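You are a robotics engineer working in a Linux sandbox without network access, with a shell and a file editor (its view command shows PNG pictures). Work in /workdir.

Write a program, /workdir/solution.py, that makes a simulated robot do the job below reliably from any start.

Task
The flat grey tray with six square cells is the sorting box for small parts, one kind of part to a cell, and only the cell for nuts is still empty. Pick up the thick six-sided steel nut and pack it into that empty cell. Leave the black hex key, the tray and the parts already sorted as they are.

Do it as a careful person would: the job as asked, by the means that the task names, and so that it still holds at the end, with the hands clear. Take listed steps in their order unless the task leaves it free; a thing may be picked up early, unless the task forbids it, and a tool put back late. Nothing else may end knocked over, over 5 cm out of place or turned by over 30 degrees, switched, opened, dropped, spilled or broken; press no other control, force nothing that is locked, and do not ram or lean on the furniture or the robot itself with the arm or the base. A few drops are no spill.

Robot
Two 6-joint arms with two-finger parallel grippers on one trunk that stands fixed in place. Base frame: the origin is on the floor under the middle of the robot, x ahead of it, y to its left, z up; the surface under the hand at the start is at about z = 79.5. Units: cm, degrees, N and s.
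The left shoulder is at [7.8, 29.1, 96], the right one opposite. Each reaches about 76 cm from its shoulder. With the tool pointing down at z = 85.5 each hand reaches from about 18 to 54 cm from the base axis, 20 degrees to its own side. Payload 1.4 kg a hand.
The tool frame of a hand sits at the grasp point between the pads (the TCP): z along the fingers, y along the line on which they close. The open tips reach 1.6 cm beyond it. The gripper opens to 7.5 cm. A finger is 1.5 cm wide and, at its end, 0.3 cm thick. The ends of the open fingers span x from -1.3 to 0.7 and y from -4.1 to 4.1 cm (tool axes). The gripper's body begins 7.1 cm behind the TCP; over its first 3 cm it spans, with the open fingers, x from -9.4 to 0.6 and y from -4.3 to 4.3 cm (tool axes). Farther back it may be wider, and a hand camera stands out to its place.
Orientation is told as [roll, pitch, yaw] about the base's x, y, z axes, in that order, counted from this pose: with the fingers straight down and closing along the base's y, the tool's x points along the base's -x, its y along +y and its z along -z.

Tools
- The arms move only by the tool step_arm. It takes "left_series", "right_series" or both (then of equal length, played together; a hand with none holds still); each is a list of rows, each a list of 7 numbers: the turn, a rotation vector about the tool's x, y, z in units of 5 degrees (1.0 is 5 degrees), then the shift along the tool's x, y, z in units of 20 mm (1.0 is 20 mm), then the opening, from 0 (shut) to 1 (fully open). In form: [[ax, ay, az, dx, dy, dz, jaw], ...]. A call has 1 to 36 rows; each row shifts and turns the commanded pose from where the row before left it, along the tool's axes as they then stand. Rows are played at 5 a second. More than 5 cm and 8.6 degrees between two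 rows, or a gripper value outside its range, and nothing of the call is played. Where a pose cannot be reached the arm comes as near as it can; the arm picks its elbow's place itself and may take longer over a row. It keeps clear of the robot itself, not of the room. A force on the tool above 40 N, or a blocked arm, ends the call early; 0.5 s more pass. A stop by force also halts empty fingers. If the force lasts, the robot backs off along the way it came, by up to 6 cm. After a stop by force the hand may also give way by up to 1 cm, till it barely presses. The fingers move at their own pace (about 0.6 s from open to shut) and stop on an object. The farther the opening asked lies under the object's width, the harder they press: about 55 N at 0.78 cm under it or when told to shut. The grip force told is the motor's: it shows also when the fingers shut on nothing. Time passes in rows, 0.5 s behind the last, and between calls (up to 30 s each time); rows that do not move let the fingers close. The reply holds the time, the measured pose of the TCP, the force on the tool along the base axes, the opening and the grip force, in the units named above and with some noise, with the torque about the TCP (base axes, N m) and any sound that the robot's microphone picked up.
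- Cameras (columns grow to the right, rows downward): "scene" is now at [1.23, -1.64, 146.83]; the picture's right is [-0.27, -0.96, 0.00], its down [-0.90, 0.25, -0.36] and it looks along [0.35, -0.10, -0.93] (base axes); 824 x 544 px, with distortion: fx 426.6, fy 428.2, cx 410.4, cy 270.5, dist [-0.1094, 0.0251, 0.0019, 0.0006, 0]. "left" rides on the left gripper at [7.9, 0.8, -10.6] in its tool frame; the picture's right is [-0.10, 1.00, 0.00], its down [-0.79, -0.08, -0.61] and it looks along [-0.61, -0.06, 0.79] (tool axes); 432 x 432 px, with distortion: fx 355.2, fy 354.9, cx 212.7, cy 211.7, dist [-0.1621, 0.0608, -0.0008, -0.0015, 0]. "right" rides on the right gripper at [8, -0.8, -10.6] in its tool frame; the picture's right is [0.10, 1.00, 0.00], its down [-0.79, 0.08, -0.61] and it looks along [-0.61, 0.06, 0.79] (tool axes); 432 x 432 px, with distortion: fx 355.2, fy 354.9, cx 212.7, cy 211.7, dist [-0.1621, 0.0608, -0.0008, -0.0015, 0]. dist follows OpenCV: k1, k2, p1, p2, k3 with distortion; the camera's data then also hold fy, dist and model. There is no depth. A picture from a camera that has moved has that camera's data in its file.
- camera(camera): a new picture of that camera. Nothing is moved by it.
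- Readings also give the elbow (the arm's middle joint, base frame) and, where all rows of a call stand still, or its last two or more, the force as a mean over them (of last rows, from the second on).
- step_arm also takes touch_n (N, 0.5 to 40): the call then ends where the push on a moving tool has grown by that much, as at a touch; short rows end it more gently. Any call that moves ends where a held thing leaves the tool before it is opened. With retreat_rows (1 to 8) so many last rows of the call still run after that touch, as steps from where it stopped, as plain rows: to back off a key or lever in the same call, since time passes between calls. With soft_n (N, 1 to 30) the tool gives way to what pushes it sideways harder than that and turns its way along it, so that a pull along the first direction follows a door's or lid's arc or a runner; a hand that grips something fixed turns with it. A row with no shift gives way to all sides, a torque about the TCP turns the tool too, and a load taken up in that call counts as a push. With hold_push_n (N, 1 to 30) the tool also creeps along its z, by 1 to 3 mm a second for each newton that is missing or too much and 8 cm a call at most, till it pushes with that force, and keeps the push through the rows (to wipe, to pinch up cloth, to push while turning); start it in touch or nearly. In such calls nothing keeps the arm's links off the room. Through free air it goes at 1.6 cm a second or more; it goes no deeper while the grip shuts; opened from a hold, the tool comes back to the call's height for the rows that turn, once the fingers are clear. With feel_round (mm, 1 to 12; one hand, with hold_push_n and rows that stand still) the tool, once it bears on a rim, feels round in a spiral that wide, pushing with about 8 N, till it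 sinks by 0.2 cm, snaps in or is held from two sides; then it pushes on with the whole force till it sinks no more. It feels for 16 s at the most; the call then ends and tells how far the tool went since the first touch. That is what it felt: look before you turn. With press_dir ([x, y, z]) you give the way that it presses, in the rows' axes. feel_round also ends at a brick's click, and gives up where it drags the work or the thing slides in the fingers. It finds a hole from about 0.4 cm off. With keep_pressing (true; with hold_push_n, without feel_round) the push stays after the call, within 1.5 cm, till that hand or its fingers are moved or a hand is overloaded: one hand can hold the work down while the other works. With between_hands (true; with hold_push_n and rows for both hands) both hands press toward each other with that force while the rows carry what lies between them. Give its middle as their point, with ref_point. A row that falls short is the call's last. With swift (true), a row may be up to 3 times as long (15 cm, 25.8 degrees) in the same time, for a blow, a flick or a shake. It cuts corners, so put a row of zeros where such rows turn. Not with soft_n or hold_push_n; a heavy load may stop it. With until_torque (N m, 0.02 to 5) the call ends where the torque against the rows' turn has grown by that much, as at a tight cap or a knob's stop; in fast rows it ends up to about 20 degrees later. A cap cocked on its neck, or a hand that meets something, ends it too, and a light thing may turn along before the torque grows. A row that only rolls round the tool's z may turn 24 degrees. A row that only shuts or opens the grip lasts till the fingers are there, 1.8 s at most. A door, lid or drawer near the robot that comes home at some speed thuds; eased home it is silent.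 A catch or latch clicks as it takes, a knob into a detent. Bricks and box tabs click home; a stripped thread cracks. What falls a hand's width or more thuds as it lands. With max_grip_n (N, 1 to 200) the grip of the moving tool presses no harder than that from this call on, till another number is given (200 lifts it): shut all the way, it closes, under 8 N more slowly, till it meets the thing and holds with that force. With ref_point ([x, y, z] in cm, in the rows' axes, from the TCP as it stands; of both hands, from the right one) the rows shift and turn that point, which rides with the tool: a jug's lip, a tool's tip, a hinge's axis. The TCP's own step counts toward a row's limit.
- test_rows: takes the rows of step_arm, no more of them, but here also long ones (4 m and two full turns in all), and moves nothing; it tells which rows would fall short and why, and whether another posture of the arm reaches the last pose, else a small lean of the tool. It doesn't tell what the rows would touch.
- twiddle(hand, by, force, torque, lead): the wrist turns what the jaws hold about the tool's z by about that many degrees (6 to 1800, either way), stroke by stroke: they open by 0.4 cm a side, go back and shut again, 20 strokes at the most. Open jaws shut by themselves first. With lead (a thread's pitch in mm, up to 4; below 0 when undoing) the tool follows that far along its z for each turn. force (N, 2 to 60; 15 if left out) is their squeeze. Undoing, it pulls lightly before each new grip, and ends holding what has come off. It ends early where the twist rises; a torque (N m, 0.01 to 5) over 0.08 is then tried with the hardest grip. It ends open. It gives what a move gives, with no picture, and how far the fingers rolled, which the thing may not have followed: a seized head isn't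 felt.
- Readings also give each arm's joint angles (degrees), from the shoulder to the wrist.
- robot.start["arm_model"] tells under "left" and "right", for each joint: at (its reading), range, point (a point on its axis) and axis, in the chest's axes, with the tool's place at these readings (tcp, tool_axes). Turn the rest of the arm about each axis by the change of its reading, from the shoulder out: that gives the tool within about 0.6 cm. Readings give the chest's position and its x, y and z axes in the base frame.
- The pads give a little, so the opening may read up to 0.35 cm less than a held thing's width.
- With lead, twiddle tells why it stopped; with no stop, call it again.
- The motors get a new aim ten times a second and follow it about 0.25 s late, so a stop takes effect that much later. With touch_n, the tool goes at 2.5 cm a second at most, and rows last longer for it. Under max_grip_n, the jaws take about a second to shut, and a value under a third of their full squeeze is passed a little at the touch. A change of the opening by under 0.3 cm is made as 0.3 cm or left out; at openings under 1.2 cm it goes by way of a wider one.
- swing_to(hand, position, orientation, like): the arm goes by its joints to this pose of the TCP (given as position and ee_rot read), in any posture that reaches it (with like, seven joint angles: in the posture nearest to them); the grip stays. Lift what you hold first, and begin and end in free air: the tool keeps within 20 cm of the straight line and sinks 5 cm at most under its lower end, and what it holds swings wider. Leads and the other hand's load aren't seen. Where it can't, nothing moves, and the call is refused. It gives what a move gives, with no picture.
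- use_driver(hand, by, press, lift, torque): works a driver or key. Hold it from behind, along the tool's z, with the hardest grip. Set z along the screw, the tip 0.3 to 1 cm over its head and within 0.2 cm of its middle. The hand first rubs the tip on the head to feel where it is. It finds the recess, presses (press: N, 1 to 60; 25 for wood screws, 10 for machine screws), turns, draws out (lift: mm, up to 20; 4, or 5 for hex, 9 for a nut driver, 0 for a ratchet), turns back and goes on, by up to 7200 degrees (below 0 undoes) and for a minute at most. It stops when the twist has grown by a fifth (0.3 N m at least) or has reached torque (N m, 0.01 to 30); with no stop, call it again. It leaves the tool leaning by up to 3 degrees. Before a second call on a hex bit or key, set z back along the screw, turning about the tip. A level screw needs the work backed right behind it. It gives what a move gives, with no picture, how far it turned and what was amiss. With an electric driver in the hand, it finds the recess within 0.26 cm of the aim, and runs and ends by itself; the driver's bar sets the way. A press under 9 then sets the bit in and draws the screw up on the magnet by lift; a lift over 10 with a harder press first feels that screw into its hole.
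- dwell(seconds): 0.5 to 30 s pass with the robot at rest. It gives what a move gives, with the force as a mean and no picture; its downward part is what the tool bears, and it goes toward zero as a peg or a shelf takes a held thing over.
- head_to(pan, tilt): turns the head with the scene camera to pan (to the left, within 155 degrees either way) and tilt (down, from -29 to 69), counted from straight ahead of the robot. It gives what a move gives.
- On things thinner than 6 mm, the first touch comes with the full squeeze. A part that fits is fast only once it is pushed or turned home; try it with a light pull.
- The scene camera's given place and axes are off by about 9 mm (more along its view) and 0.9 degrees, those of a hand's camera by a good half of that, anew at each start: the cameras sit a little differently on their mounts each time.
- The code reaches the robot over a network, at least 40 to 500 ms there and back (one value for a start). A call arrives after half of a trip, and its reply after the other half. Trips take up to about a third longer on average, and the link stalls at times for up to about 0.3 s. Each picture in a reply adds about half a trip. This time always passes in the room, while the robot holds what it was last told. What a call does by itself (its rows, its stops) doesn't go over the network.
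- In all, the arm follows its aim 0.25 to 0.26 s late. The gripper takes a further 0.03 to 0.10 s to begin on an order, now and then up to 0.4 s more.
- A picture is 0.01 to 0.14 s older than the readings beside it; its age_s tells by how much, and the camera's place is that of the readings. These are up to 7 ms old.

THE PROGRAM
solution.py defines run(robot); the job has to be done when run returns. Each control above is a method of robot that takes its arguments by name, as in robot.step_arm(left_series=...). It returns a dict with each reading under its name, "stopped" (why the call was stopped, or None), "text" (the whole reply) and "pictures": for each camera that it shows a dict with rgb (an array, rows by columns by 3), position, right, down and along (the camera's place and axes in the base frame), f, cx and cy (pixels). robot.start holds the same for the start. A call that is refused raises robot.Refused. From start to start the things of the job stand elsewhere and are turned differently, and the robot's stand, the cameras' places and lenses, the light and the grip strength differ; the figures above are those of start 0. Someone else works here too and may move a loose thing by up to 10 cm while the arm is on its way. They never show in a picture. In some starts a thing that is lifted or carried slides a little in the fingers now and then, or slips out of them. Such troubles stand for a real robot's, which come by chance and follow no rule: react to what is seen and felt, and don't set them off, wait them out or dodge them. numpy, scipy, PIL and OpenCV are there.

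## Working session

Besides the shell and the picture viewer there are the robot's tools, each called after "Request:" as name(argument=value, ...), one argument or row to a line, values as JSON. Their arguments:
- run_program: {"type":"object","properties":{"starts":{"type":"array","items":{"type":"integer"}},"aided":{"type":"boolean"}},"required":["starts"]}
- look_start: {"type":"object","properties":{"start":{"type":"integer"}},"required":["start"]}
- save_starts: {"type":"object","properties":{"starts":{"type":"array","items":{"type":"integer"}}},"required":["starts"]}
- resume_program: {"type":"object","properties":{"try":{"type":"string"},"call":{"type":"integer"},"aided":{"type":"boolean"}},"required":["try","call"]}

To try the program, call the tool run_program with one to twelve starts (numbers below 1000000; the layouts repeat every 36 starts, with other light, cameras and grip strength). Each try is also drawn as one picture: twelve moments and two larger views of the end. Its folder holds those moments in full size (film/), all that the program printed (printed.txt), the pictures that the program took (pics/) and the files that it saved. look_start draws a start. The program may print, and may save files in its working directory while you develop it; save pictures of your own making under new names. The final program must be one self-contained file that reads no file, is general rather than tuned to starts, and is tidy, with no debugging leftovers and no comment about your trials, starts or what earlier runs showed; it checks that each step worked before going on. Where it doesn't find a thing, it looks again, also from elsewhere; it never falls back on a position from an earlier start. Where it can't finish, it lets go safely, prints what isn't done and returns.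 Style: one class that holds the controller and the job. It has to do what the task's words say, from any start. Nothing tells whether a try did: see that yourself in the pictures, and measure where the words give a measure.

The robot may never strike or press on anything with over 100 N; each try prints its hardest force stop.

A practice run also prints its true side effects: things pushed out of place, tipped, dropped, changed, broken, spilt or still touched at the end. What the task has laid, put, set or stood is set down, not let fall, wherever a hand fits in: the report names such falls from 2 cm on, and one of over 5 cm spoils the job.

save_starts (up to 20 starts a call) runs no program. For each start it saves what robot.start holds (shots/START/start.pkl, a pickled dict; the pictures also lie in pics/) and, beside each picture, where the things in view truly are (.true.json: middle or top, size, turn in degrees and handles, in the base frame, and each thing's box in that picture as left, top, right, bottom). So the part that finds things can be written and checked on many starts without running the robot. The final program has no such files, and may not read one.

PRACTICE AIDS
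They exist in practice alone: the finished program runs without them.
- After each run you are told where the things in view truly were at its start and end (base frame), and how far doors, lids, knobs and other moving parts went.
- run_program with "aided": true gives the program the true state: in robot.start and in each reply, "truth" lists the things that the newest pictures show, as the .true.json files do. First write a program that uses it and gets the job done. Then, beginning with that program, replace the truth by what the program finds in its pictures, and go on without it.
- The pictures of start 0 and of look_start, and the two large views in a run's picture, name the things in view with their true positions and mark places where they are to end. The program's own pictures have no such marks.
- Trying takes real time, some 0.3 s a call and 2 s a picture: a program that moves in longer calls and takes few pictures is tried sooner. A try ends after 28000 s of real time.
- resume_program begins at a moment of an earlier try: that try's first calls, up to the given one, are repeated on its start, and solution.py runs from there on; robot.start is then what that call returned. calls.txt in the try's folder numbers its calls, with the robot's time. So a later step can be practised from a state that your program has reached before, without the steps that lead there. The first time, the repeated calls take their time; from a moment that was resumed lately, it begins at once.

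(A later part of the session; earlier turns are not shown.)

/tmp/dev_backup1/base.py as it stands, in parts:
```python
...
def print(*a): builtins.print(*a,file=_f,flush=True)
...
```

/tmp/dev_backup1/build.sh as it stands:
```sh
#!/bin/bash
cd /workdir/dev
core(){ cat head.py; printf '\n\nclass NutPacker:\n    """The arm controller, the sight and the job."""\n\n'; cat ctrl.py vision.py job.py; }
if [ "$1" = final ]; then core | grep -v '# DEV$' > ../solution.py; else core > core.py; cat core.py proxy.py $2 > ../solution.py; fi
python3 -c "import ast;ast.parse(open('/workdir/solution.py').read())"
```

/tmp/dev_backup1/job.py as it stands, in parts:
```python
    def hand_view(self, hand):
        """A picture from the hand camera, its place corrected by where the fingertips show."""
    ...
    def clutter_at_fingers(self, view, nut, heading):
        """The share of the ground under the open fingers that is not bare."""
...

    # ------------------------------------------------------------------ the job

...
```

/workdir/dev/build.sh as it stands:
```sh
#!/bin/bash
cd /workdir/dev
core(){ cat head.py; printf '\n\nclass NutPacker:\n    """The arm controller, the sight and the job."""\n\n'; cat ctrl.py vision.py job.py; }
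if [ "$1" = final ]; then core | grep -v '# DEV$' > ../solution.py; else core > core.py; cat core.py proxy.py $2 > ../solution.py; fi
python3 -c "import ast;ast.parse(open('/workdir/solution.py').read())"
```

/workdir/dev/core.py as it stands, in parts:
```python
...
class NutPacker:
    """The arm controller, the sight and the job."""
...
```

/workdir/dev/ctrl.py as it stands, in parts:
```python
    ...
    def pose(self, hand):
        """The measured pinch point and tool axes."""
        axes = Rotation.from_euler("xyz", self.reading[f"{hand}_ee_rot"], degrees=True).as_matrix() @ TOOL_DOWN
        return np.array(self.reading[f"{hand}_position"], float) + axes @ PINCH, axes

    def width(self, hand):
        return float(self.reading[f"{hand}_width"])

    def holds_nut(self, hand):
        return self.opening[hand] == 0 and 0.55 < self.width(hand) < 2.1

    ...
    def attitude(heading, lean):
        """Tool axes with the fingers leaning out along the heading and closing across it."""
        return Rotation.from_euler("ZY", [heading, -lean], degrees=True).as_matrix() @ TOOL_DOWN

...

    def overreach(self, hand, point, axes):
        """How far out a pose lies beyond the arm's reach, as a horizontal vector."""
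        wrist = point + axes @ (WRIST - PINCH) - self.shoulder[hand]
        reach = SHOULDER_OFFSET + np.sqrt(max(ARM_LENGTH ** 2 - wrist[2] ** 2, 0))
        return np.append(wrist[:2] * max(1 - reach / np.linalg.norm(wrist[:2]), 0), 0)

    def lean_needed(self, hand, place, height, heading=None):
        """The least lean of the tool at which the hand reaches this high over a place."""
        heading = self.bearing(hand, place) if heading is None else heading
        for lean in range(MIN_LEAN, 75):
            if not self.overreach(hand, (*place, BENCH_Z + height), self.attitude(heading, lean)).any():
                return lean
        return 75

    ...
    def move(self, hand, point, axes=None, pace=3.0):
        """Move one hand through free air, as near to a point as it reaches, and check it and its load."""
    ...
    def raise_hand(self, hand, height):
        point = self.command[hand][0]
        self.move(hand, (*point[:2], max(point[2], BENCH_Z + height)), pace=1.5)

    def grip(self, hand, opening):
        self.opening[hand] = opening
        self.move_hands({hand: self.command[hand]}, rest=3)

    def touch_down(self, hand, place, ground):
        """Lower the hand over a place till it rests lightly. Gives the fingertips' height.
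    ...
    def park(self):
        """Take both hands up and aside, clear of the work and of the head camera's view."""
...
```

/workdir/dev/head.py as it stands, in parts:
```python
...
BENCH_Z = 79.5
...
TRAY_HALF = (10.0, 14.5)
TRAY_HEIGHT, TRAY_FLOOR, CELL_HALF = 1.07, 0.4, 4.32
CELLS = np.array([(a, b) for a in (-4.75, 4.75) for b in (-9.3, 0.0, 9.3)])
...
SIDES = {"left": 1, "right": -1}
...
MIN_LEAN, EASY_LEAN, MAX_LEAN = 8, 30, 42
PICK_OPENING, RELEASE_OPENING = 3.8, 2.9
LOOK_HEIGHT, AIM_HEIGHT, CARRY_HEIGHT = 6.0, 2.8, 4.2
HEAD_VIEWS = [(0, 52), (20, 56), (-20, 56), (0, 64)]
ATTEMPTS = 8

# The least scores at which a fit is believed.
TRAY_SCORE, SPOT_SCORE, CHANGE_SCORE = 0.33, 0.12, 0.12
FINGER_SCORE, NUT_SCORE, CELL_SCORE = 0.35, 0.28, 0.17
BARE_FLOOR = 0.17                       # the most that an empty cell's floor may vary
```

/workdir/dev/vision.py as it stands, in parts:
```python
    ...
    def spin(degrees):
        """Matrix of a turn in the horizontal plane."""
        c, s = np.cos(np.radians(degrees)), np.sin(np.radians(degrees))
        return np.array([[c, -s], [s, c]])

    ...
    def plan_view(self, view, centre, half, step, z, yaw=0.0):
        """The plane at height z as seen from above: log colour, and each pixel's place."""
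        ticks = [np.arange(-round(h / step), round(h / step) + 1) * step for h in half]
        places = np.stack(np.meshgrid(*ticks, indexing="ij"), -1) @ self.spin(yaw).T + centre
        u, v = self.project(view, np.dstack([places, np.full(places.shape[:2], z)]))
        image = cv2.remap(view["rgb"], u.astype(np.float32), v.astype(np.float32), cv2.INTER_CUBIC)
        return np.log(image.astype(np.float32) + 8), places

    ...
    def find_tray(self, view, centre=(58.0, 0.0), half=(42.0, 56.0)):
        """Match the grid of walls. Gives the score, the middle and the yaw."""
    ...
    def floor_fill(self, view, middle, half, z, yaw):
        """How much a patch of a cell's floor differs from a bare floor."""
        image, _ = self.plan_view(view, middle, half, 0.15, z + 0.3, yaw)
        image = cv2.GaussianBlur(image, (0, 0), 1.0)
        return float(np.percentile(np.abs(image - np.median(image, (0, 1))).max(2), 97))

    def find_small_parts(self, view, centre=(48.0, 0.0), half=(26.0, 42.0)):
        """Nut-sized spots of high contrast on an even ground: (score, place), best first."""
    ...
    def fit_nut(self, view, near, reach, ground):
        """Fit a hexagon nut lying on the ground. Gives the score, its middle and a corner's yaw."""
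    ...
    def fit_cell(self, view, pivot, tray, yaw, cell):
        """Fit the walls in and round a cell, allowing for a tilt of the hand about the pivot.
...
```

```bash
cd /workdir/dev && python3 - <<'E'
s=open('job.py').read()
a=s.index('    # ------------------------------------------------------------------ the job')
head=s[:a].lstrip('\n')
new='''    # ------------------------------------------------------------------ the survey

    def in_base(self, local):
        middle, yaw = self.tray
        return middle + self.spin(yaw) @ local

    def in_tray(self, place):
        middle, yaw = self.tray
        return (place - middle) @ self.spin(yaw)

    def on_tray(self, places, margin=0.0):
        return (np.abs(self.in_tray(places)) < np.add(TRAY_HALF, margin)).all(-1)

    def in_cell(self, places):
        return np.abs(self.in_tray(places) - self.cell).max(-1) < CELL_HALF - 0.4

    def head_views(self):
        """Head camera pictures that show the tray, from one direction after another."""
        for pan, tilt in HEAD_VIEWS:
            self.reading = self.robot.head_to(pan=pan, tilt=tilt)
            view = self.robot.camera(camera="scene")["pictures"]["scene"]
            score, middle, yaw = self.find_tray(view)
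            if score < TRAY_SCORE:
                continue
            if self.tray:
                yaw += 180 * round((self.tray[1] - yaw) / 180)
            if self.cell is None or np.linalg.norm(middle - self.tray[0]) > 0.5 or abs(yaw - self.tray[1]) > 2.5:
                self.tray = middle, yaw
            if self.cell is None:
                fills = [self.floor_fill(view, self.in_base(cell), (2.4, 2.8), BENCH_Z + TRAY_FLOOR, yaw)
                         for cell in CELLS]
                if min(fills) > BARE_FROM_HEAD:
                    continue
                self.cell = CELLS[np.argmin(fills)]
                self.tray_at_first = self.tray_plan(view)[0]
            self.overview = view
            yield view

    def tray_plan(self, view):
        middle, yaw = self.tray
        image, places = self.plan_view(view, middle, np.add(TRAY_HALF, 2), 0.15, BENCH_Z + TRAY_FLOOR + 0.6, yaw)
        return cv2.GaussianBlur(image.mean(2) - image.mean(), (0, 0), 1.0), places

    def changes_in_tray(self, view):
        """The strongest nut-sized change since the first look in the nut's cell, and that in
        the rest of the tray: a score and a place for each."""
        now, places = self.tray_plan(view)
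        before = self.tray_at_first[5:-5, 5:-5]
        match = cv2.matchTemplate(now, before, cv2.TM_CCOEFF_NORMED)
        row, column = np.unravel_index(match.argmax(), match.shape)
        window = np.s_[row:row + before.shape[0], column:column + before.shape[1]]
        now, places = now[window], places[window]
        change = np.maximum(now - ndimage.maximum_filter(before, 3), ndimage.minimum_filter(before, 3) - now)
        change = cv2.GaussianBlur(np.maximum(change, 0), (0, 0), 3.7)
        change *= (change == ndimage.maximum_filter(change, 11)) & self.on_tray(places, 0.3)
        inside = self.in_cell(places)
        return [(float(change[part].max()), places[part][change[part].argmax()]) for part in (inside, ~inside)]

    def survey(self):
        """Look from the head for the tray, its empty cell and the nut. Gives the nut's likeliest place."""
        spots = []
        for view in self.head_views():
            found = [(score, place) for score, place in self.find_small_parts(view) if not self.on_tray(place)]
            (packed, in_cell), (strayed, elsewhere) = self.changes_in_tray(view)
            print("changes", round(packed, 2), round(strayed, 2), [(round(a, 2), b) for a, b in found[:3]])  # DEV
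            if packed > CHANGE_SCORE:
                return in_cell
            if strayed > CHANGE_SCORE and self.source is not None:
                found.append((1.5 * strayed, elsewhere))
            spots += [(score * 0.6 ** sum(np.linalg.norm(place - miss) < 2 for miss in self.misses), place)
                      for score, place in found if score > SPOT_SCORE]
            if any(score > SURE_SPOT_SCORE for score, _ in spots):
                break
        if not spots:
            raise RuntimeError("the tray's empty cell was not found" if self.cell is None else "the nut was not found")
        return max(spots, key=lambda spot: spot[0])[1]

    # ------------------------------------------------------------------ picking

    def choose_heading(self, hand, nut, corner, view):
        """The heading that puts the pads on two flats, with room for the fingers and an easy reach."""
        bearing = self.bearing(hand, nut)
        nearest = (corner - bearing + 30) % 60 - 30

        def cost(off):
            lean = self.lean_needed(hand, nut, AIM_HEIGHT, bearing + off)
            strain = max(0, lean - EASY_LEAN) / 5 + 99 * (lean > MAX_LEAN or abs(off) > 62)
            return abs(off) / 30 + strain + 12 * self.clutter_at_fingers(view, nut, bearing + off)

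        return bearing + min((nearest - 60, nearest, nearest + 60), key=cost)

    def pick(self, hand, spot, least_lean):
        """Grip the nut across its flats and lift it."""
        def hover(place, height, heading):
            lean = min(MAX_LEAN, max(least_lean, self.lean_needed(hand, place, max(height, CARRY_HEIGHT), heading)))
            self.move(hand, (*place, ground + height), self.attitude(heading, lean))

        def measure(near, reach, level, least_score=NUT_SCORE):
            view = self.hand_view(hand)
            score, place, corner = self.fit_nut(view, near, reach, level)
            print("nut", round(score, 2), place, round(corner))  # DEV
            if score < least_score:
                self.misses.append(spot)
                raise RuntimeError("no nut lies where it was expected")
            return place, corner, view

        ground = BENCH_Z + TRAY_FLOOR * self.on_tray(spot)
        hover(self.nearer(hand, spot, 2.5), LOOK_HEIGHT, self.bearing(hand, spot))
        nut, corner, view = measure(spot, 5.0, ground)
        if self.lean_needed(hand, nut, AIM_HEIGHT) > MAX_LEAN:
            self.reach_margin += 6
            raise RuntimeError("the nut lies out of the hand's reach")
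        self.opening[hand] = PICK_OPENING
        for _ in range(2):
            heading = self.choose_heading(hand, nut, corner, view)
            hover(nut, AIM_HEIGHT, heading)
            nut, corner, view = measure(nut, 2.5, ground)
            if abs((corner - heading + 30) % 60 - 30) < 12:
                break
        for _ in range(4):
            self.move(hand, (*nut, ground + 2.0), pace=1.5)
            touch = self.touch_down(hand, nut, ground)
            nut, _, _ = measure(nut, 1.8, touch, 0.65 * NUT_SCORE)
            along, across = (nut - self.pose(hand)[0][:2]) @ self.spin(heading)
            print("touch", round(touch, 2), round(along, 2), round(across, 2))  # DEV
            if abs(along) < 0.35 and abs(across) < 0.7:
                break
            self.raise_hand(hand, touch - BENCH_Z + 2.4)
        else:
            raise RuntimeError("the fingers could not be set on either side of the nut")
        self.grip(hand, 0)
        if not self.holds_nut(hand):
            raise RuntimeError("the fingers did not close on the nut")
        self.source = nut
        self.raise_hand(hand, touch - BENCH_Z + CARRY_HEIGHT)

    # ------------------------------------------------------------------ placing

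    def carry(self, hand, place, lean=MIN_LEAN):
        """Take the nut low over the bench to a place."""
        lean = min(MAX_LEAN, max(lean, self.lean_needed(hand, place, CARRY_HEIGHT)))
        self.move(hand, (*place, BENCH_Z + CARRY_HEIGHT), self.attitude(self.bearing(hand, place), lean), pace=1.5)

    def drop_point(self, hand, cell):
        """Where to set the nut: just short of the cell's middle, the more so if that is far to reach."""
        strain = self.lean_needed(hand, cell, CARRY_HEIGHT) - EASY_LEAN
        return self.nearer(hand, cell, np.clip(0.5 + 0.15 * strain, 0.5, 1.8))

    def doorstep(self):
        """The spot on the bench just outside the tray from which the cell is entered."""
        return self.in_base((np.sign(self.cell[0]) * (TRAY_HALF[0] + 2.5), self.cell[1]))

    def hover_over_cell(self, hand, lean, sure):
        """Bring the nut over the cell, by the hand camera. Gives the drop point and the floor's
        height, or None if no cell shows or, unless sure of the tray's place, the cell is not bare."""
        self.carry(hand, self.doorstep(), lean)
        cell, yaw = self.in_base(self.cell), self.tray[1]
        for look in range(4):
            self.carry(hand, self.drop_point(hand, cell), lean)
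            view = self.hand_view(hand)
            score, floor = self.fit_cell(view, self.pose(hand)[0], cell - self.spin(yaw) @ self.cell, yaw, self.cell)
            print("cell", round(score, 2), floor, "from", cell)  # DEV
            if score < CELL_SCORE:
                return None
            if look and np.linalg.norm(floor[:2] - cell) < 0.8:
                fill = self.floor_fill(view, self.nearer(hand, floor[:2], 0.8), (1.6, 1.6), floor[2], yaw)
                print("fill", round(fill, 2))  # DEV
                return (self.drop_point(hand, floor[:2]), floor[2]) if sure or fill < BARE_FROM_HAND else None
            cell = floor[:2]
        return None

    def place(self, hand):
        """Set the nut down in its cell. If that does not show, stand aside and look from the head."""
        lean = min(EASY_LEAN, np.degrees(np.arccos(-self.command[hand][1][2, 2])))
        sure = False
        for _ in range(3):
            found = self.hover_over_cell(hand, lean, sure)
            if found:
                self.set_down(hand, *found)
                return
            doorstep, before = self.doorstep(), self.tray[0]
            self.carry(hand, doorstep, lean)
            self.carry(hand, np.array([doorstep[0], 30.0 * SIDES[hand]]), lean)
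            sure = next(self.head_views(), None) is not None and np.linalg.norm(self.tray[0] - before) < 1.0
        raise RuntimeError("the empty cell could not be made out from close by")

    def set_down(self, hand, place, ground):
        """Lower the nut till it rests, let go and lift the fingers off it."""
        self.move(hand, (*place, self.command[hand][0][2]), pace=1.5)
        touch = self.touch_down(hand, place, ground)
        print("set", round(touch - ground, 2), self.pose(hand)[0])  # DEV
        self.grip(hand, RELEASE_OPENING)
        if self.width(hand) < 2.3:
            raise RuntimeError("the fingers did not open")
        self.raise_hand(hand, LOOK_HEIGHT)

    def put_midway(self, hand):
        """Set the nut on the barest spot before the tray that both hands reach."""
        image, places = self.plan_view(self.overview, (40.0, 0.0), (18.0, 14.0), 0.5, BENCH_Z)
        bench, _ = self.plan_view(self.overview, self.doorstep(), (1.5, 8.0), 0.5, BENCH_Z, self.tray[1])
        clutter = ndimage.maximum_filter(np.abs(image - np.median(bench, (0, 1))).max(2), 19, mode="constant", cval=9)
        span = np.max([np.linalg.norm(places - shoulder[:2], axis=2) for shoulder in self.shoulder.values()], 0)
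        cost = clutter + 0.1 * np.maximum(span - 55, 0) + 9 * self.on_tray(places, 4.0)
        spot = places[np.unravel_index(cost.argmin(), cost.shape)]
        print("midway", spot, cost.min())  # DEV
        self.carry(hand, spot)
        self.set_down(hand, spot, BENCH_Z)

    # ------------------------------------------------------------------ the job

    def fetch(self, spot):
        """Take the nut to its cell or, if no one hand reaches both, to where the other hand can take it."""
        cell = self.in_base(self.cell)
        at_nut = {hand: self.lean_needed(hand, spot, CARRY_HEIGHT) + self.reach_margin for hand in SIDES}
        at_cell = {hand: self.lean_needed(hand, self.drop_point(hand, cell), CARRY_HEIGHT) for hand in SIDES}
        placers = [hand for hand in SIDES if at_cell[hand] <= max(MAX_LEAN - 4, min(at_cell.values()))]
        placer = min(placers, key=lambda hand: max(at_nut[hand], at_cell[hand]))
        picker = placer if at_nut[placer] <= MAX_LEAN else min(SIDES, key=at_nut.get)
        print("fetch", at_nut, at_cell, picker, placer)  # DEV
        if picker == placer:
            self.pick(picker, spot, at_cell[placer] - 20)
            self.place(placer)
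        else:
            self.pick(picker, spot, MIN_LEAN)
            self.put_midway(picker)

    def let_go(self):
        """After a setback: put a held nut back where it came from, and open shut fingers."""
        for hand in SIDES:
            if self.holds_nut(hand) and self.source is not None:
                try:
                    self.raise_hand(hand, CARRY_HEIGHT)
                    self.carry(hand, self.source)
                    self.set_down(hand, self.source, BENCH_Z)
                except RuntimeError as error:
                    print(f"Setback: {error}.")
            if self.opening[hand] == 0:
                self.grip(hand, RELEASE_OPENING)

    def run(self):
        """Look with the hands clear and move the nut, till it is seen in its cell."""
        trouble = "it was not seen there"
        for attempts_left in range(ATTEMPTS, -1, -1):
            try:
                self.let_go()
                self.park()
                spot = self.survey()
                print("survey", spot, self.tray, self.cell)  # DEV
                if self.in_cell(spot):
                    print("Done: the nut lies in the tray's empty cell.")
                    return
                if attempts_left:
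                    self.fetch(spot)
            except (RuntimeError, self.robot.Refused) as error:
                trouble = str(error)
                print(f"Setback: {trouble}.")
        print(f"Not done: the nut is not packed into its cell, as {trouble}.")


def run(robot):
    NutPacker(robot).run()
'''
open('job.py','w').write(head+new)
def sub(f,a,b):
    s=open(f).read(); assert s.count(a)==1,(f,a,s.count(a)); open(f,'w').write(s.replace(a,b))
sub('ctrl.py','''    def overreach(self''','''    def nearer(self, hand, place, by):
        """The place that lies so much nearer to the hand's shoulder."""
        return place - self.spin(self.bearing(hand, place)) @ (by, 0.0)

    def overreach(self''')
sub('head.py','''TRAY_SCORE, SPOT_SCORE, CHANGE_SCORE = 0.33, 0.12, 0.12''','''TRAY_SCORE, SPOT_SCORE, SURE_SPOT_SCORE, CHANGE_SCORE = 0.33, 0.12, 0.31, 0.12''')
sub('head.py','''BARE_FLOOR = 0.17                       # the most that an empty cell's floor may vary''','''
# The most that an empty cell's floor may vary in a picture.
BARE_FROM_HEAD, BARE_FROM_HAND = 0.17, 0.35''')
sub('head.py','ATTEMPTS = 8','ATTEMPTS = 9')
E
tail -c 200 ctrl.py | cat -A | tail -3; ./build.sh dev; python3 t10.py $(cd ../runs; ls -d 007*) | cut -c1-150
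```

```text
        self.opening = dict.fromkeys(SIDES, FULL_OPENING)$
        self.move_hands({hand: ((22.0, 36.0 * side, BENCH_Z + 21), TOOL_DOWN) for hand, side in SIDES.items()})$
$
007_start0 0.47 [33.6, 2.7, 79.9] [(0.76, [33.0, 2.0]), (0.3, [35.2, -7.5]), (0.13, [40.0, -11.8]), (0.1, [70.4, 25.0])]
007_start1 0.62 [40.4, 14.6, 79.9] [(0.66, [40.5, 13.4]), (0.26, [22.0, 36.8]), (0.03, [41.0, -1.8]), (0.03, [40.4, -13.6])]
007_start10 0.6 [40.4, -1.3, 79.9] [(0.54, [40.8, 0.0]), (0.25, [36.0, -15.6]), (0.1, [22.0, 40.9]), (0.05, [66.9, 38.1])]
007_start11 0.43 [52.5, -4.2, 79.9] [(0.32, [51.3, -3.8]), (0.32, [50.1, -3.6]), (0.27, [39.6, -11.2]), (0.19, [47.0, -28.6])]
007_start11 0.4 [52.5, -4.2, 79.9] [(0.24, [39.3, -11.5]), (0.24, [49.8, -3.9]), (0.23, [51.0, -4.0]), (0.12, [46.8, -29.0])]
007_start2 0.54 [42.7, 3.2, 79.9] [(0.64, [42.8, 3.0]), (0.24, [40.6, -7.5]), (0.17, [40.4, -10.6]), (0.07, [67.0, -26.4])]
007_start3 0.6 [44.2, 4.9, 79.9] [(0.69, [45.0, 5.7]), (0.09, [49.0, -11.5])]
007_start4 0.64 [39.1, 1.4, 79.9] [(0.66, [38.2, 2.0]), (0.23, [39.9, -11.7]), (0.04, [38.6, -15.6]), (0.02, [46.2, 9.3])]
007_start5 0.53 [39.9, 10.6, 79.9] [(0.69, [41.6, 12.8]), (0.07, [41.2, -9.4]), (0.05, [42.4, -20.7]), (0.04, [43.5, -15.3])]
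007_start6 0.57 [51.1, 5.6, 79.9] [(0.51, [54.3, 5.4]), (0.16, [43.0, -17.6]), (0.09, [55.0, -11.0]), (0.06, [46.5, -16.5])]
007_start7 0.51 [44.9, 1.9, 79.9] [(0.5, [45.2, 3.6]), (0.23, [45.9, -15.2]), (0.15, [56.2, -29.0]), (0.05, [46.8, -34.2])]
007_start8 0.61 [43.5, 9.7, 79.9] [(0.59, [43.6, 11.0]), (0.22, [45.6, -6.0]), (0.07, [48.0, -17.1])]
007_start9 0.55 [45.6, 0.3, 79.9] [(0.62, [46.0, -1.2]), (0.21, [46.0, -19.0]), (0.15, [72.9, -37.8]), (0.13, [45.6, -22.0])]
```

```bash
cd /workdir/dev && python3 - <<'E'
def sub(f,a,b):
    s=open(f).read(); assert s.count(a)==1,(f,a,s.count(a)); open(f,'w').write(s.replace(a,b))
sub('job.py','''            found = [(score, place) for score, place in self.find_small_parts(view) if not self.on_tray(place)]
''','''            back_edge = self.tray[0][0] + TRAY_HALF[0]
            found = [(score, place) for score, place in self.find_small_parts(view)
                     if place[0] < back_edge and not self.on_tray(place)]
''')
E
./build.sh dev
```

```text
(no output)
```

Request:
run_program(
  starts=[6,7,11,12,13,14,15,16,17,18,19,20],
  aided=true,
)

```text
start 6: the program ran to its end; ended at 57 s after 39 calls; force stops 0; side effects: none; picture: runs/008_start6/film.png
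truly, at the start (base frame, cm): nut middle [51.1, 5.6, 79.9], turned -165.0 degrees; middle front tray well top [60.3, -10.9, 79.8], turned -90.0 degrees; hex key middle [47.5, -13.4, 79.9], turned -165.0 degrees; bolt middle [60.2, -20.1, 80.8], turned -90.0 degrees; bolt middle [60.3, -1.5, 80.8], turned -90.0 degrees; six-well puck tray middle [65.0, -10.9, 80.1], turned -90.0 degrees; insulating tape middle [69.8, -10.9, 80.8], turned -90.0 degrees; puck carrier middle [69.5, 24.0, 80.1], turned -90.0 degrees; bolt middle [69.8, -20.1, 80.8], turned -90.0 degrees
truly, at the end (base frame, cm): nut middle [60.4, -11.0, 80.3], turned -164.0 degrees; middle front tray well top [60.3, -10.9, 79.8], turned -90.0 degrees; hex key middle [47.5, -13.4, 79.9], turned -165.0 degrees
truly, parts that move: start button slides from 0 (shut) to 4 (open) mm: -0 at the start, -0 to -0 on the way, -0 at the end; stop button slides from 0 (shut) to 4 (open) mm: -0 at the start, -0 to -0 on the way, -0 at the end; reset button slides from 0 (shut) to 4 (open) mm: -0 at the start, -0 to -0 on the way, -0 at the end; jog button slides from 0 (shut) to 4 (open) mm: -0 at the start, -0 to -0 on the way, -0 at the end; read button slides from 0 (shut) to 4 (open) mm: -0 at the start, -0 to -0 on the way, -0 at the end; zero button slides from 0 (shut) to 4 (open) mm: -0 at the start, -0 to -0 on the way, -0 at the end

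start 7: the program ran to its end; ended at 72 s after 48 calls; force stops 0; side effects: none; picture: runs/008_start7/film.png
truly, at the start (base frame, cm): nut middle [44.9, 1.9, 79.9], turned 148.0 degrees; middle front tray well top [65.3, -12.7, 79.8], turned -90.0 degrees; hex key middle [51.2, -33.5, 79.9], turned -172.0 degrees; bolt middle [65.2, -21.9, 80.8], turned -90.0 degrees; bolt middle [65.3, -3.3, 80.8], turned -90.0 degrees
truly, at the end (base frame, cm): nut middle [64.9, -13.0, 80.3], turned 136.0 degrees; middle front tray well top [65.3, -12.7, 79.8], turned -90.0 degrees; hex key middle [51.2, -33.5, 79.9], turned -172.0 degrees
truly, parts that move: start button slides from 0 (shut) to 4 (open) mm: -0 at the start, -0 to -0 on the way, -0 at the end; stop button slides from 0 (shut) to 4 (open) mm: -0 at the start, -0 to -0 on the way, -0 at the end; reset button slides from 0 (shut) to 4 (open) mm: -0 at the start, -0 to -0 on the way, -0 at the end; jog button slides from 0 (shut) to 4 (open) mm: -0 at the start, -0 to -0 on the way, -0 at the end; read button slides from 0 (shut) to 4 (open) mm: -0 at the start, -0 to -0 on the way, -0 at the end; zero button slides from 0 (shut) to 4 (open) mm: -0 at the start, -0 to -0 on the way, -0 at the end

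start 11: the program ran to its end; ended at 67 s after 53 calls; force stops 0; side effects: none; picture: runs/008_start11/film.png
truly, at the start (base frame, cm): nut middle [52.5, -4.2, 79.9], turned -158.0 degrees; middle front tray well top [60.3, -6.3, 79.8], turned -90.0 degrees; hex key middle [45.8, -25.0, 79.9], turned -82.0 degrees; bolt middle [60.2, -15.5, 80.8], turned -90.0 degrees; bolt middle [60.3, 3.1, 80.8], turned -90.0 degrees; six-well puck tray middle [65.0, -6.3, 80.1], turned -90.0 degrees
truly, at the end (base frame, cm): nut middle [60.8, -6.4, 80.3], turned -138.0 degrees; middle front tray well top [60.3, -6.3, 79.8], turned -90.0 degrees; hex key middle [45.8, -25.0, 79.9], turned -82.0 degrees
truly, parts that move: jog button slides from 0 (shut) to 4 (open) mm: -0 at the start, -0 to -0 on the way, -0 at the end; reset button slides from 0 (shut) to 4 (open) mm: -0 at the start, -0 to -0 on the way, -0 at the end; read button slides from 0 (shut) to 4 (open) mm: -0 at the start, -0 to -0 on the way, -0 at the end; stop button slides from 0 (shut) to 4 (open) mm: -0 at the start, -0 to -0 on the way, -0 at the end; zero button slides from 0 (shut) to 4 (open) mm: -0 at the start, -0 to -0 on the way, -0 at the end; start button slides from 0 (shut) to 4 (open) mm: -0 at the start, -0 to -0 on the way, -0 at the end

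start 12: the program ran to its end; ended at 47 s after 36 calls; force stops 0; side effects: none; picture: runs/008_start12/film.png
truly, at the start (base frame, cm): nut middle [47.9, -2.0, 79.9], turned -50.0 degrees; middle front tray well top [65.3, -12.6, 79.8], turned -90.0 degrees; hex key middle [46.5, -31.3, 79.9], turned -148.0 degrees; bolt middle [65.2, -21.8, 80.8], turned -90.0 degrees; bolt middle [65.3, -3.2, 80.8], turned -90.0 degrees; six-well puck tray middle [70.0, -12.6, 80.1], turned -90.0 degrees
truly, at the end (base frame, cm): nut middle [64.8, -13.0, 80.3], turned -44.0 degrees; middle front tray well top [65.3, -12.6, 79.8], turned -90.0 degrees; hex key middle [46.5, -31.3, 79.9], turned -148.0 degrees
truly, parts that move: stop button slides from 0 (shut) to 4 (open) mm: -0 at the start, -0 to -0 on the way, -0 at the end; reset button slides from 0 (shut) to 4 (open) mm: -0 at the start, -0 to -0 on the way, -0 at the end; start button slides from 0 (shut) to 4 (open) mm: -0 at the start, -0 to -0 on the way, -0 at the end; jog button slides from 0 (shut) to 4 (open) mm: -0 at the start, -0 to -0 on the way, -0 at the end; read button slides from 0 (shut) to 4 (open) mm: -0 at the start, -0 to -0 on the way, -0 at the end; zero button slides from 0 (shut) to 4 (open) mm: -0 at the start, -0 to -0 on the way, -0 at the end

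start 13: the program ran to its end; ended at 74 s after 46 calls; force stops 0; side effects: none; picture: runs/008_start13/film.png
truly, at the start (base frame, cm): nut middle [47.0, 14.0, 79.9], turned -28.0 degrees; middle front tray well top [55.3, -0.9, 79.8], turned -90.0 degrees; hex key middle [40.2, -6.5, 79.9], turned -37.0 degrees; bolt middle [55.3, 8.5, 80.8], turned -90.0 degrees; bolt middle [55.2, -10.1, 80.8], turned -90.0 degrees; six-well puck tray middle [60.0, -0.9, 80.1], turned -90.0 degrees; bolt middle [64.8, 8.3, 80.8], turned -90.0 degrees; bolt middle [64.8, -10.1, 80.8], turned -90.0 degrees; insulating tape middle [64.8, -0.9, 80.8], turned -90.0 degrees
truly, at the end (base frame, cm): nut middle [55.4, -0.5, 80.3], turned -31.0 degrees; middle front tray well top [55.3, -0.9, 79.8], turned -90.0 degrees; hex key middle [40.2, -6.5, 79.9], turned -37.0 degrees
truly, parts that move: start button slides from 0 (shut) to 4 (open) mm: -0 at the start, -0 to -0 on the way, -0 at the end; stop button slides from 0 (shut) to 4 (open) mm: -0 at the start, -0 to -0 on the way, -0 at the end; reset button slides from 0 (shut) to 4 (open) mm: -0 at the start, -0 to -0 on the way, -0 at the end; jog button slides from 0 (shut) to 4 (open) mm: -0 at the start, -0 to -0 on the way, -0 at the end; read button slides from 0 (shut) to 4 (open) mm: -0 at the start, -0 to -0 on the way, -0 at the end; direction switch turns from -30 (shut) to 30 (open) degrees: -30 at the start, -30 to -30 on the way, -30 at the end; zero button slides from 0 (shut) to 4 (open) mm: -0 at the start, -0 to -0 on the way, -0 at the end

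start 14: the program ran to its end; ended at 56 s after 38 calls; force stops 0; side effects: none; picture: runs/008_start14/film.png
truly, at the start (base frame, cm): nut middle [43.4, 8.3, 79.9], turned 165.0 degrees; middle front tray well top [60.3, -3.6, 79.8], turned -90.0 degrees; hex key middle [55.1, -26.1, 79.9], turned -24.0 degrees; bolt middle [60.3, 5.8, 80.8], turned -90.0 degrees; bolt middle [60.2, -12.8, 80.8], turned -90.0 degrees; six-well puck tray middle [65.0, -3.6, 80.1], turned -90.0 degrees; bolt middle [69.8, 5.6, 80.8], turned -90.0 degrees
truly, at the end (base frame, cm): nut middle [59.8, -3.8, 80.3], turned 146.0 degrees; middle front tray well top [60.3, -3.6, 79.8], turned -90.0 degrees; hex key middle [55.1, -26.1, 79.9], turned -24.0 degrees
truly, parts that move: start button slides from 0 (shut) to 4 (open) mm: -0 at the start, -0 to -0 on the way, -0 at the end; stop button slides from 0 (shut) to 4 (open) mm: -0 at the start, -0 to -0 on the way, -0 at the end; reset button slides from 0 (shut) to 4 (open) mm: -0 at the start, -0 to -0 on the way, -0 at the end; jog button slides from 0 (shut) to 4 (open) mm: -0 at the start, -0 to -0 on the way, -0 at the end; read button slides from 0 (shut) to 4 (open) mm: -0 at the start, -0 to -0 on the way, -0 at the end; zero button slides from 0 (shut) to 4 (open) mm: -0 at the start, -0 to -0 on the way, -0 at the end

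start 15: the program ran to its end; ended at 182 s after 117 calls; force stops 0; side effects: none; picture: runs/008_start15/film.png
truly, at the start (base frame, cm): nut middle [44.3, 5.2, 79.9], turned 58.0 degrees; middle front tray well top [55.3, 5.0, 79.8], turned -90.0 degrees; hex key middle [45.5, -11.9, 79.9], turned -87.0 degrees; bolt middle [55.3, 14.4, 80.8], turned -90.0 degrees; bolt middle [55.2, -4.2, 80.8], turned -90.0 degrees; six-well puck tray middle [60.0, 5.0, 80.1], turned -90.0 degrees; bolt middle [64.8, 14.2, 80.8], turned -90.0 degrees; insulating tape middle [64.8, 5.0, 80.8], turned -90.0 degrees; bolt middle [64.8, -4.2, 80.8], turned -90.0 degrees
truly, at the end (base frame, cm): nut middle [55.4, 5.3, 80.3], turned 33.0 degrees; middle front tray well top [55.6, 5.1, 79.8], turned -90.0 degrees; hex key middle [45.5, -11.9, 79.9], turned -87.0 degrees
truly, parts that move: reset button slides from 0 (shut) to 4 (open) mm: -0 at the start, -0 to -0 on the way, -0 at the end; stop button slides from 0 (shut) to 4 (open) mm: -0 at the start, -0 to -0 on the way, -0 at the end; jog button slides from 0 (shut) to 4 (open) mm: -0 at the start, -0 to -0 on the way, -0 at the end; start button slides from 0 (shut) to 4 (open) mm: -0 at the start, -0 to -0 on the way, -0 at the end; read button slides from 0 (shut) to 4 (open) mm: -0 at the start, -0 to -0 on the way, -0 at the end

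start 16: the program ran to its end; ended at 61 s after 38 calls; force stops 0; side effects: none; picture: runs/008_start16/film.png
truly, at the start (base frame, cm): nut middle [39.5, 16.8, 79.9], turned 130.0 degrees; middle front tray well top [60.3, 3.3, 79.8], turned -90.0 degrees; hex key middle [47.0, -17.5, 79.9], turned -160.0 degrees; bolt middle [60.2, -5.9, 80.8], turned -90.0 degrees; bolt middle [60.3, 12.7, 80.8], turned -90.0 degrees; six-well puck tray middle [65.0, 3.3, 80.1], turned -90.0 degrees; puck carrier middle [69.5, 29.0, 80.1], turned -90.0 degrees
truly, at the end (base frame, cm): nut middle [59.7, 3.7, 80.3], turned 96.0 degrees; middle front tray well top [60.3, 3.3, 79.8], turned -90.0 degrees; hex key middle [47.0, -17.5, 79.9], turned -160.0 degrees
truly, parts that move: stop button slides from 0 (shut) to 4 (open) mm: -0 at the start, -0 to -0 on the way, -0 at the end; start button slides from 0 (shut) to 4 (open) mm: -0 at the start, -0 to -0 on the way, -0 at the end; reset button slides from 0 (shut) to 4 (open) mm: -0 at the start, -0 to -0 on the way, -0 at the end; jog button slides from 0 (shut) to 4 (open) mm: -0 at the start, -0 to -0 on the way, -0 at the end; read button slides from 0 (shut) to 4 (open) mm: -0 at the start, -0 to -0 on the way, -0 at the end; zero button slides from 0 (shut) to 4 (open) mm: -0 at the start, -0 to -0 on the way, -0 at the end; direction switch turns from -30 (shut) to 30 (open) degrees: -30 at the start, -30 to -30 on the way, -30 at the end

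start 17: the program ran to its end; ended at 63 s after 49 calls; force stops 0; side effects: none; picture: runs/008_start17/film.png
truly, at the start (base frame, cm): nut middle [49.9, 2.8, 79.9], turned -3.0 degrees; middle front tray well top [60.1, 0.0, 79.8], turned -90.0 degrees; hex key middle [45.3, -13.7, 79.9], turned -99.0 degrees; bolt middle [60.0, -9.2, 80.8], turned -90.0 degrees; bolt middle [60.1, 9.4, 80.8], turned -90.0 degrees; six-well puck tray middle [64.8, 0.0, 80.1], turned -90.0 degrees; bolt middle [69.6, -9.2, 80.8], turned -90.0 degrees; ring gauge middle [65.5, -32.0, 80.2], turned -90.0 degrees
truly, at the end (base frame, cm): nut middle [59.4, 0.3, 80.3], turned -31.0 degrees; middle front tray well top [60.2, -0.1, 79.8], turned -90.0 degrees; hex key middle [45.3, -13.7, 79.9], turned -99.0 degrees
truly, parts that move: stop button slides from 0 (shut) to 4 (open) mm: -0 at the start, -0 to -0 on the way, -0 at the end; start button slides from 0 (shut) to 4 (open) mm: -0 at the start, -0 to -0 on the way, -0 at the end; reset button slides from 0 (shut) to 4 (open) mm: -0 at the start, -0 to -0 on the way, -0 at the end; jog button slides from 0 (shut) to 4 (open) mm: -0 at the start, -0 to -0 on the way, -0 at the end; read button slides from 0 (shut) to 4 (open) mm: -0 at the start, -0 to -0 on the way, -0 at the end; direction switch turns from -30 (shut) to 30 (open) degrees: -30 at the start, -30 to -30 on the way, -30 at the end; zero button slides from 0 (shut) to 4 (open) mm: -0 at the start, -0 to -0 on the way, -0 at the end; camera hold switch turns from -30 (shut) to 30 (open) degrees: -30 at the start, -30 to -30 on the way, -30 at the end

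start 18: the program ran to its end; ended at 79 s after 48 calls; force stops 0; side effects: none; picture: runs/008_start18/film.png
truly, at the start (base frame, cm): nut middle [39.9, -4.5, 79.9], turned -149.0 degrees; middle front tray well top [60.3, -11.3, 79.8], turned -90.0 degrees; hex key middle [57.5, -30.8, 79.9], turned 177.0 degrees; bolt middle [60.2, -20.5, 80.8], turned -90.0 degrees; bolt middle [60.3, -1.9, 80.8], turned -90.0 degrees; six-well puck tray middle [65.0, -11.3, 80.1], turned -90.0 degrees; bolt middle [69.8, -20.5, 80.8], turned -90.0 degrees; insulating tape middle [69.8, -11.3, 80.8], turned -90.0 degrees
truly, at the end (base frame, cm): nut middle [61.3, -10.9, 80.3], turned -158.0 degrees; middle front tray well top [60.3, -11.3, 79.8], turned -90.0 degrees; hex key middle [57.5, -30.8, 79.9], turned 177.0 degrees
truly, parts that move: reset button slides from 0 (shut) to 4 (open) mm: -0 at the start, -0 to -0 on the way, -0 at the end; stop button slides from 0 (shut) to 4 (open) mm: -0 at the start, -0 to -0 on the way, -0 at the end; start button slides from 0 (shut) to 4 (open) mm: -0 at the start, -0 to -0 on the way, -0 at the end; jog button slides from 0 (shut) to 4 (open) mm: -0 at the start, -0 to -0 on the way, -0 at the end; read button slides from 0 (shut) to 4 (open) mm: -0 at the start, -0 to -0 on the way, -0 at the end; zero button slides from 0 (shut) to 4 (open) mm: -0 at the start, -0 to -0 on the way, -0 at the end

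start 19: the program ran to its end; ended at 51 s after 38 calls; force stops 0; side effects: none; picture: runs/008_start19/film.png
truly, at the start (base frame, cm): nut middle [45.1, 18.2, 79.9], turned 108.0 degrees; middle front tray well top [61.2, 5.0, 79.8], turned -90.0 degrees; hex key middle [45.4, 2.3, 79.9], turned -9.0 degrees; bolt middle [61.2, 14.4, 80.8], turned -90.0 degrees; bolt middle [61.1, -4.2, 80.8], turned -90.0 degrees; six-well puck tray middle [65.9, 5.0, 80.1], turned -90.0 degrees; bolt middle [70.7, 14.2, 80.8], turned -90.0 degrees
truly, at the end (base frame, cm): nut middle [60.5, 5.4, 80.3], turned 93.0 degrees; middle front tray well top [61.2, 5.0, 79.8], turned -90.0 degrees; hex key middle [45.4, 2.3, 79.9], turned -9.0 degrees
truly, parts that move: start button slides from 0 (shut) to 4 (open) mm: -0 at the start, -0 to -0 on the way, -0 at the end; stop button slides from 0 (shut) to 4 (open) mm: -0 at the start, -0 to -0 on the way, -0 at the end; reset button slides from 0 (shut) to 4 (open) mm: -0 at the start, -0 to -0 on the way, -0 at the end; jog button slides from 0 (shut) to 4 (open) mm: -0 at the start, -0 to -0 on the way, -0 at the end; read button slides from 0 (shut) to 4 (open) mm: -0 at the start, -0 to -0 on the way, -0 at the end; zero button slides from 0 (shut) to 4 (open) mm: -0 at the start, -0 to -0 on the way, -0 at the end

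start 20: the program ran to its end; ended at 71 s after 48 calls; force stops 0; side effects: none; picture: runs/008_start20/film.png
truly, at the start (base frame, cm): nut middle [43.2, 11.5, 79.9], turned -73.0 degrees; middle front tray well top [56.2, -5.0, 79.8], turned -90.0 degrees; hex key middle [45.7, -22.6, 79.9], turned -76.0 degrees; bolt middle [56.1, -14.2, 80.8], turned -90.0 degrees; bolt middle [56.2, 4.4, 80.8], turned -90.0 degrees; six-well puck tray middle [60.9, -5.0, 80.1], turned -90.0 degrees; bolt middle [65.7, 4.2, 80.8], turned -90.0 degrees; insulating tape middle [65.7, -5.0, 80.8], turned -90.0 degrees; bolt middle [65.7, -14.2, 80.8], turned -90.0 degrees
truly, at the end (base frame, cm): nut middle [56.4, -4.9, 80.3], turned -92.0 degrees; middle front tray well top [56.2, -5.0, 79.8], turned -90.0 degrees; hex key middle [45.7, -22.6, 79.9], turned -76.0 degrees
truly, parts that move: reset button slides from 0 (shut) to 4 (open) mm: -0 at the start, -0 to -0 on the way, -0 at the end; stop button slides from 0 (shut) to 4 (open) mm: -0 at the start, -0 to -0 on the way, -0 at the end; jog button slides from 0 (shut) to 4 (open) mm: -0 at the start, -0 to -0 on the way, -0 at the end; start button slides from 0 (shut) to 4 (open) mm: -0 at the start, -0 to -0 on the way, -0 at the end; read button slides from 0 (shut) to 4 (open) mm: -0 at the start, -0 to -0 on the way, -0 at the end
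```

```bash
cd /workdir/runs && for i in 6 7 11 12 13 14 15 16 17 18 19 20; do echo "== $i"; cat 008_start$i/out.txt | sed 's/array//g; s/np.float64//g' | cut -c1-150 | grep -v '^survey\|^Done'; done
```

```text
== 6
changes 0.0 0.0 [(0.43, ([54.3,  5.4])), (0.18, ([ 43.05, -17.55])), (0.05, ([ 55.05, -10.95]))]
fetch {'left': 25, 'right': 37} {'left': 52, 'right': 30} right right
nut 0.5 [51.61  4.48] 17
nut 0.43 [51.33  4.4 ] 11
nut 0.45 [51.34  4.52] -54
touch 79.23 0.02 0.21
cell 0.31 [ 60.68 -11.64  79.17] from [ 62.85 -11.4 ]
cell 0.36 [ 60.45 -11.39  79.12] from [ 60.68 -11.64]
fill 0.06
set -0.01 [ 60.28 -11.39  79.64]
changes 0.29 0.04 [(0.16, ([ 43.05, -17.55])), (0.06, ([ 54.15, -10.05])), (0.04, ([ 46.5, -16.5]))]
== 7
changes 0.0 0.0 [(0.58, ([45.15,  3.6 ])), (0.27, ([ 45.9 , -15.15])), (0.21, ([ 56.4 , -28.95]))]
fetch {'left': 14, 'right': 19} {'left': 53, 'right': 33} right right
nut 0.63 [45.23  4.12] 27
nut 0.53 [45.11  4.04] 30
nut 0.58 [44.53  3.61] -30
touch 80.05 -0.89 -0.14
nut 0.62 [44.56  3.58] 30
touch 80.03 -0.05 0.03
cell 0.35 [ 67.18 -11.19  80.59] from [ 64.45 -10.24]
cell 0.36 [ 66.56 -11.88  80.92] from [ 67.18 -11.19]
cell 0.38 [ 66.81 -11.91  80.76] from [ 66.56 -11.88]
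fill 0.08
set 0.52 [ 65.32 -12.37  81.85]
changes 0.33 0.02 [(0.25, ([ 45.9 , -15.15])), (0.18, ([ 56.4 , -28.95])), (0.11, ([ 46.8, -34.2]))]
== 11
changes 0.0 0.0 [(0.32, ([51.3 , -3.75])), (0.32, ([50.1, -3.6])), (0.27, ([ 39.6 , -11.25]))]
fetch {'left': 30, 'right': 21} {'left': 35, 'right': 24} right right
nut 0.53 [53.17 -2.47] 22
nut 0.42 [53.3  -2.42] 2
nut 0.41 [53.32 -2.61] 20
nut 0.49 [52.18 -2.82] 21
touch 80.24 -1.18 -0.22
nut 0.44 [52.19 -2.8 ] -38
touch 80.23 0.09 0.17
cell 0.36 [60.8  -5.26 80.99] from [57.85 -6.12]
cell 0.31 [62.14 -5.2  80.46] from [60.8  -5.26]
cell 0.28 [61.16 -5.22 80.75] from [62.14 -5.2 ]
cell 0.3 [60.96 -5.12 80.89] from [61.16 -5.22]
fill 0.21
set 0.1 [60.6  -5.29 81.53]
changes 0.34 0.01 [(0.26, ([ 39.6 , -11.25])), (0.18, ([ 46.95, -28.65])), (0.05, ([ 40.8 , -19.65]))]
== 12
changes 0.0 0.0 [(0.38, ([48.75, -1.5 ])), (0.18, ([ 46.5 , -16.65])), (0.09, ([ 44.25, -35.7 ]))]
fetch {'left': 23, 'right': 19} {'left': 59, 'right': 33} right right
nut 0.62 [47.71 -1.58] -52
nut 0.57 [47.66 -1.64] 7
nut 0.61 [47.46 -1.71] 12
touch 79.69 -0.28 -0.11
cell 0.36 [ 66.11 -12.62  79.45] from [ 65.45 -12.4 ]
cell 0.36 [ 66.18 -12.64  79.36] from [ 66.11 -12.62]
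fill 0.05
set 0.84 [ 64.89 -13.07  80.76]
changes 0.3 0.01 [(0.18, ([ 46.5 , -16.65])), (0.08, ([ 44.25, -35.7 ]))]
== 13
changes 0.0 0.0 [(0.56, ([47.25, 14.4 ])), (0.05, ([ 60.75, -24.3 ])), (0.04, ([46.2, -8.4]))]
fetch {'left': 14, 'right': 39} {'left': 26, 'right': 23} left left
nut 0.59 [46.69 14.42] 28
nut 0.17 [48.86 14.67] -29
Setback: no nut lies where it was expected.
changes 0.01 0.02 [(0.6, ([52.2, 21.6])), (0.07, ([ 60.75, -24.3 ])), (0.03, ([46.2, -8.4]))]
fetch {'left': 14, 'right': 60} {'left': 26, 'right': 23} left left
nut 0.57 [51.55 21.48] -25
nut 0.56 [51.76 21.34] -24
nut 0.51 [51.78 21.2 ] -21
touch 79.48 0.06 -0.12
cell 0.31 [55.53 -0.61 79.76] from [54.65 -1.04]
cell 0.35 [55.43 -0.53 79.8 ] from [55.53 -0.61]
fill 0.05
set 0.14 [55.13 -0.4  80.46]
changes 0.26 0.01 [(0.07, ([ 60.75, -24.3 ])), (0.05, ([46.2, -8.4])), (0.03, ([44.4 , -7.35]))]
== 14
changes 0.0 0.0 [(0.56, ([43.05,  9.3 ])), (0.24, ([ 40.8, -11.1])), (0.05, ([ 49.35, -25.5 ]))]
fetch {'left': 14, 'right': 25} {'left': 34, 'right': 30} right right
nut 0.66 [43.32  7.71] -17
nut 0.65 [43.58  7.56] -14
nut 0.67 [43.64  7.62] -12
touch 79.58 0.02 0.08
cell 0.31 [60.33 -4.01 79.44] from [59.45 -2.72]
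cell 0.32 [60.34 -4.   79.49] from [60.33 -4.01]
fill 0.04
set 0.14 [59.92 -4.18 80.17]
changes 0.25 0.01 [(0.23, ([ 40.8, -11.1])), (0.05, ([ 49.35, -25.5 ])), (0.03, ([ 50.25, -23.85]))]
== 15
changes 0.0 0.0 [(0.61, ([43.35,  5.4 ])), (0.24, ([ 46.65, -16.35])), (0.12, ([44.7, -6.6]))]
fetch {'left': 14, 'right': 19} {'left': 17, 'right': 27} left left
nut 0.51 [43.89  5.59] -2
nut 0.13 [46.09  4.24] 3
Setback: no nut lies where it was expected.
changes 0.01 0.01 [(0.89, ([43.5 , 13.05])), (0.26, ([ 46.65, -16.35])), (0.12, ([44.7, -6.6]))]
fetch {'left': 14, 'right': 31} {'left': 17, 'right': 27} left left
nut 0.52 [43.85 13.27] -2
nut 0.46 [44.06 13.27] 2
nut 0.42 [44.18 13.25] 1
touch 79.45 -0.09 0.02
cell 0.34 [55.7   5.43 79.17] from [53.25  4.6 ]
cell 0.31 [55.18  5.41 79.81] from [55.7   5.43]
fill 0.1
set 0.05 [55.06  5.4  80.35]
changes 0.0 0.87 [(0.24, ([ 46.65, -16.35]))]
fetch {'left': 20, 'right': 31} {'left': 8, 'right': 11} left left
nut 0.52 [54.5  5.3] 37
nut 0.47 [54.84  5.47] -24
nut 0.37 [54.95  5.4 ] -28
touch 79.87 0.1 -0.02
cell 0.24 [45.12  5.67 79.29] from [43.65  4.4 ]
cell 0.18 [44.88  5.72 79.63] from [45.12  5.67]
fill 0.06
set -0.23 [45.02  5.54 79.89]
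changes 0.01 0.05 [(0.53, ([44.55,  5.25])), (0.24, ([ 46.65, -16.35])), (0.12, ([44.7, -6.6]))]
fetch {'left': 14, 'right': 21} {'left': 17, 'right': 28} left left
nut 0.52 [45.09  5.44] -33
nut 0.48 [45.38  5.53] -34
nut 0.33 [45.4   5.56] -37
touch 79.65 -0.06 0.01
cell 0.33 [56.08  5.49 79.04] from [53.45  4.8 ]
cell 0.31 [55.48  5.54 79.74] from [56.08  5.49]
fill 0.08
set 0.12 [55.28  5.65 80.35]
changes 0.3 0.05 [(0.23, ([ 46.65, -16.35])), (0.11, ([44.7, -6.6]))]
== 16
changes 0.0 0.0 [(0.99, ([41.55, 16.65])), (0.23, ([ 42.6 , -12.15])), (0.23, ([ 53.25, -14.55]))]
fetch {'left': 14, 'right': 35} {'left': 33, 'right': 37} left left
nut 0.54 [39.9  16.12] 3
nut 0.54 [39.57 16.04] 5
nut 0.53 [39.38 16.01] -50
touch 79.62 -0.22 0.02
cell 0.37 [60.61  2.59 80.62] from [61.45  2.4 ]
cell 0.37 [60.52  2.54 80.69] from [60.61  2.59]
fill 0.09
set 0.16 [59.79  2.85 81.4 ]
changes 0.35 0.01 [(0.23, ([ 42.6 , -12.15])), (0.21, ([ 53.25, -14.4 ])), (0.06, ([ 43.95, -21.9 ]))]
== 17
changes 0.0 0.0 [(0.49, ([51.6,  3.6])), (0.24, ([ 37.35, -11.1 ])), (0.18, ([73.95, 22.05]))]
fetch {'left': 22, 'right': 30} {'left': 34, 'right': 34} left left
nut 0.47 [50.38  1.54] -3
nut 0.51 [50.06  1.59] 1
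nut 0.57 [49.51  1.72] 1
touch 79.98 -0.75 0.2
nut 0.56 [49.52  1.73] 2
touch 79.96 0.01 0.09
cell 0.35 [60.22 -0.8  81.03] from [61.05  0.4 ]
cell 0.34 [60.89 -1.39 80.35] from [60.22 -0.8 ]
cell 0.36 [60.13 -1.16 80.99] from [60.89 -1.39]
fill 0.08
set 0.0 [59.16 -0.56 81.56]
changes 0.29 0.05 [(0.23, ([ 37.35, -11.1 ])), (0.2, ([73.95, 18.6 ])), (0.19, ([73.95, 22.05]))]
== 18
changes 0.0 0.0 [(0.55, ([41.25, -3.45])), (0.25, ([ 42.  , -15.75])), (0.2, ([ 64.05, -27.75]))]
fetch {'left': 14, 'right': 14} {'left': 46, 'right': 27} right right
nut 0.58 [39.82 -3.15] -32
nut 0.53 [39.55 -3.27] 26
nut 0.57 [39.36 -3.57] 29
touch 79.78 -0.4 -0.18
nut 0.58 [39.39 -3.66] -32
touch 79.8 -0.12 -0.14
cell 0.33 [ 61.25 -10.83  79.95] from [ 60.85 -10.04]
cell 0.36 [ 61.22 -10.81  79.96] from [ 61.25 -10.83]
fill 0.06
set 0.67 [ 61.27 -10.79  81.16]
changes 0.23 0.05 [(0.25, ([ 42.  , -15.75])), (0.24, ([ 64.05, -27.75])), (0.04, ([ 54.75, -30.75]))]
== 19
changes 0.0 0.0 [(0.82, ([45.6, 19.2])), (0.17, ([46.2, -6.6])), (0.13, ([ 72.45, -24.9 ]))]
fetch {'left': 14, 'right': 45} {'left': 31, 'right': 40} left left
nut 0.55 [45.5  17.79] -9
nut 0.58 [45.24 17.66] -10
nut 0.39 [45.01 17.76] -8
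touch 79.61 -0.28 0.08
cell 0.33 [61.62  4.54 80.57] from [61.25  5.36]
cell 0.31 [61.4   4.31 80.65] from [61.62  4.54]
fill 0.05
set 0.16 [60.55  4.65 81.36]
changes 0.27 0.01 [(0.23, ([46.2, -6.6])), (0.12, ([ 72.45, -24.9 ]))]
== 20
changes 0.0 0.0 [(0.6, ([43.8, 10.5])), (0.27, ([ 45.6, -18.3])), (0.13, ([ 48.6 , -28.35]))]
fetch {'left': 14, 'right': 28} {'left': 33, 'right': 19} right right
nut 0.49 [43.15  5.79] -23
nut 0.56 [43.37  5.24] -20
nut 0.62 [43.24  5.  ] -20
touch 79.8 -0.45 -0.2
nut 0.62 [43.28  5.  ] -21
touch 79.77 -0.08 -0.11
cell 0.37 [56.16 -4.78 80.16] from [55.65 -6.68]
cell 0.34 [56.38 -4.32 79.67] from [56.16 -4.78]
fill 0.04
set 0.5 [56.02 -4.46 80.66]
changes 0.32 0.03 [(0.25, ([ 45.6 , -18.15])), (0.13, ([ 48.6 , -28.35]))]
```

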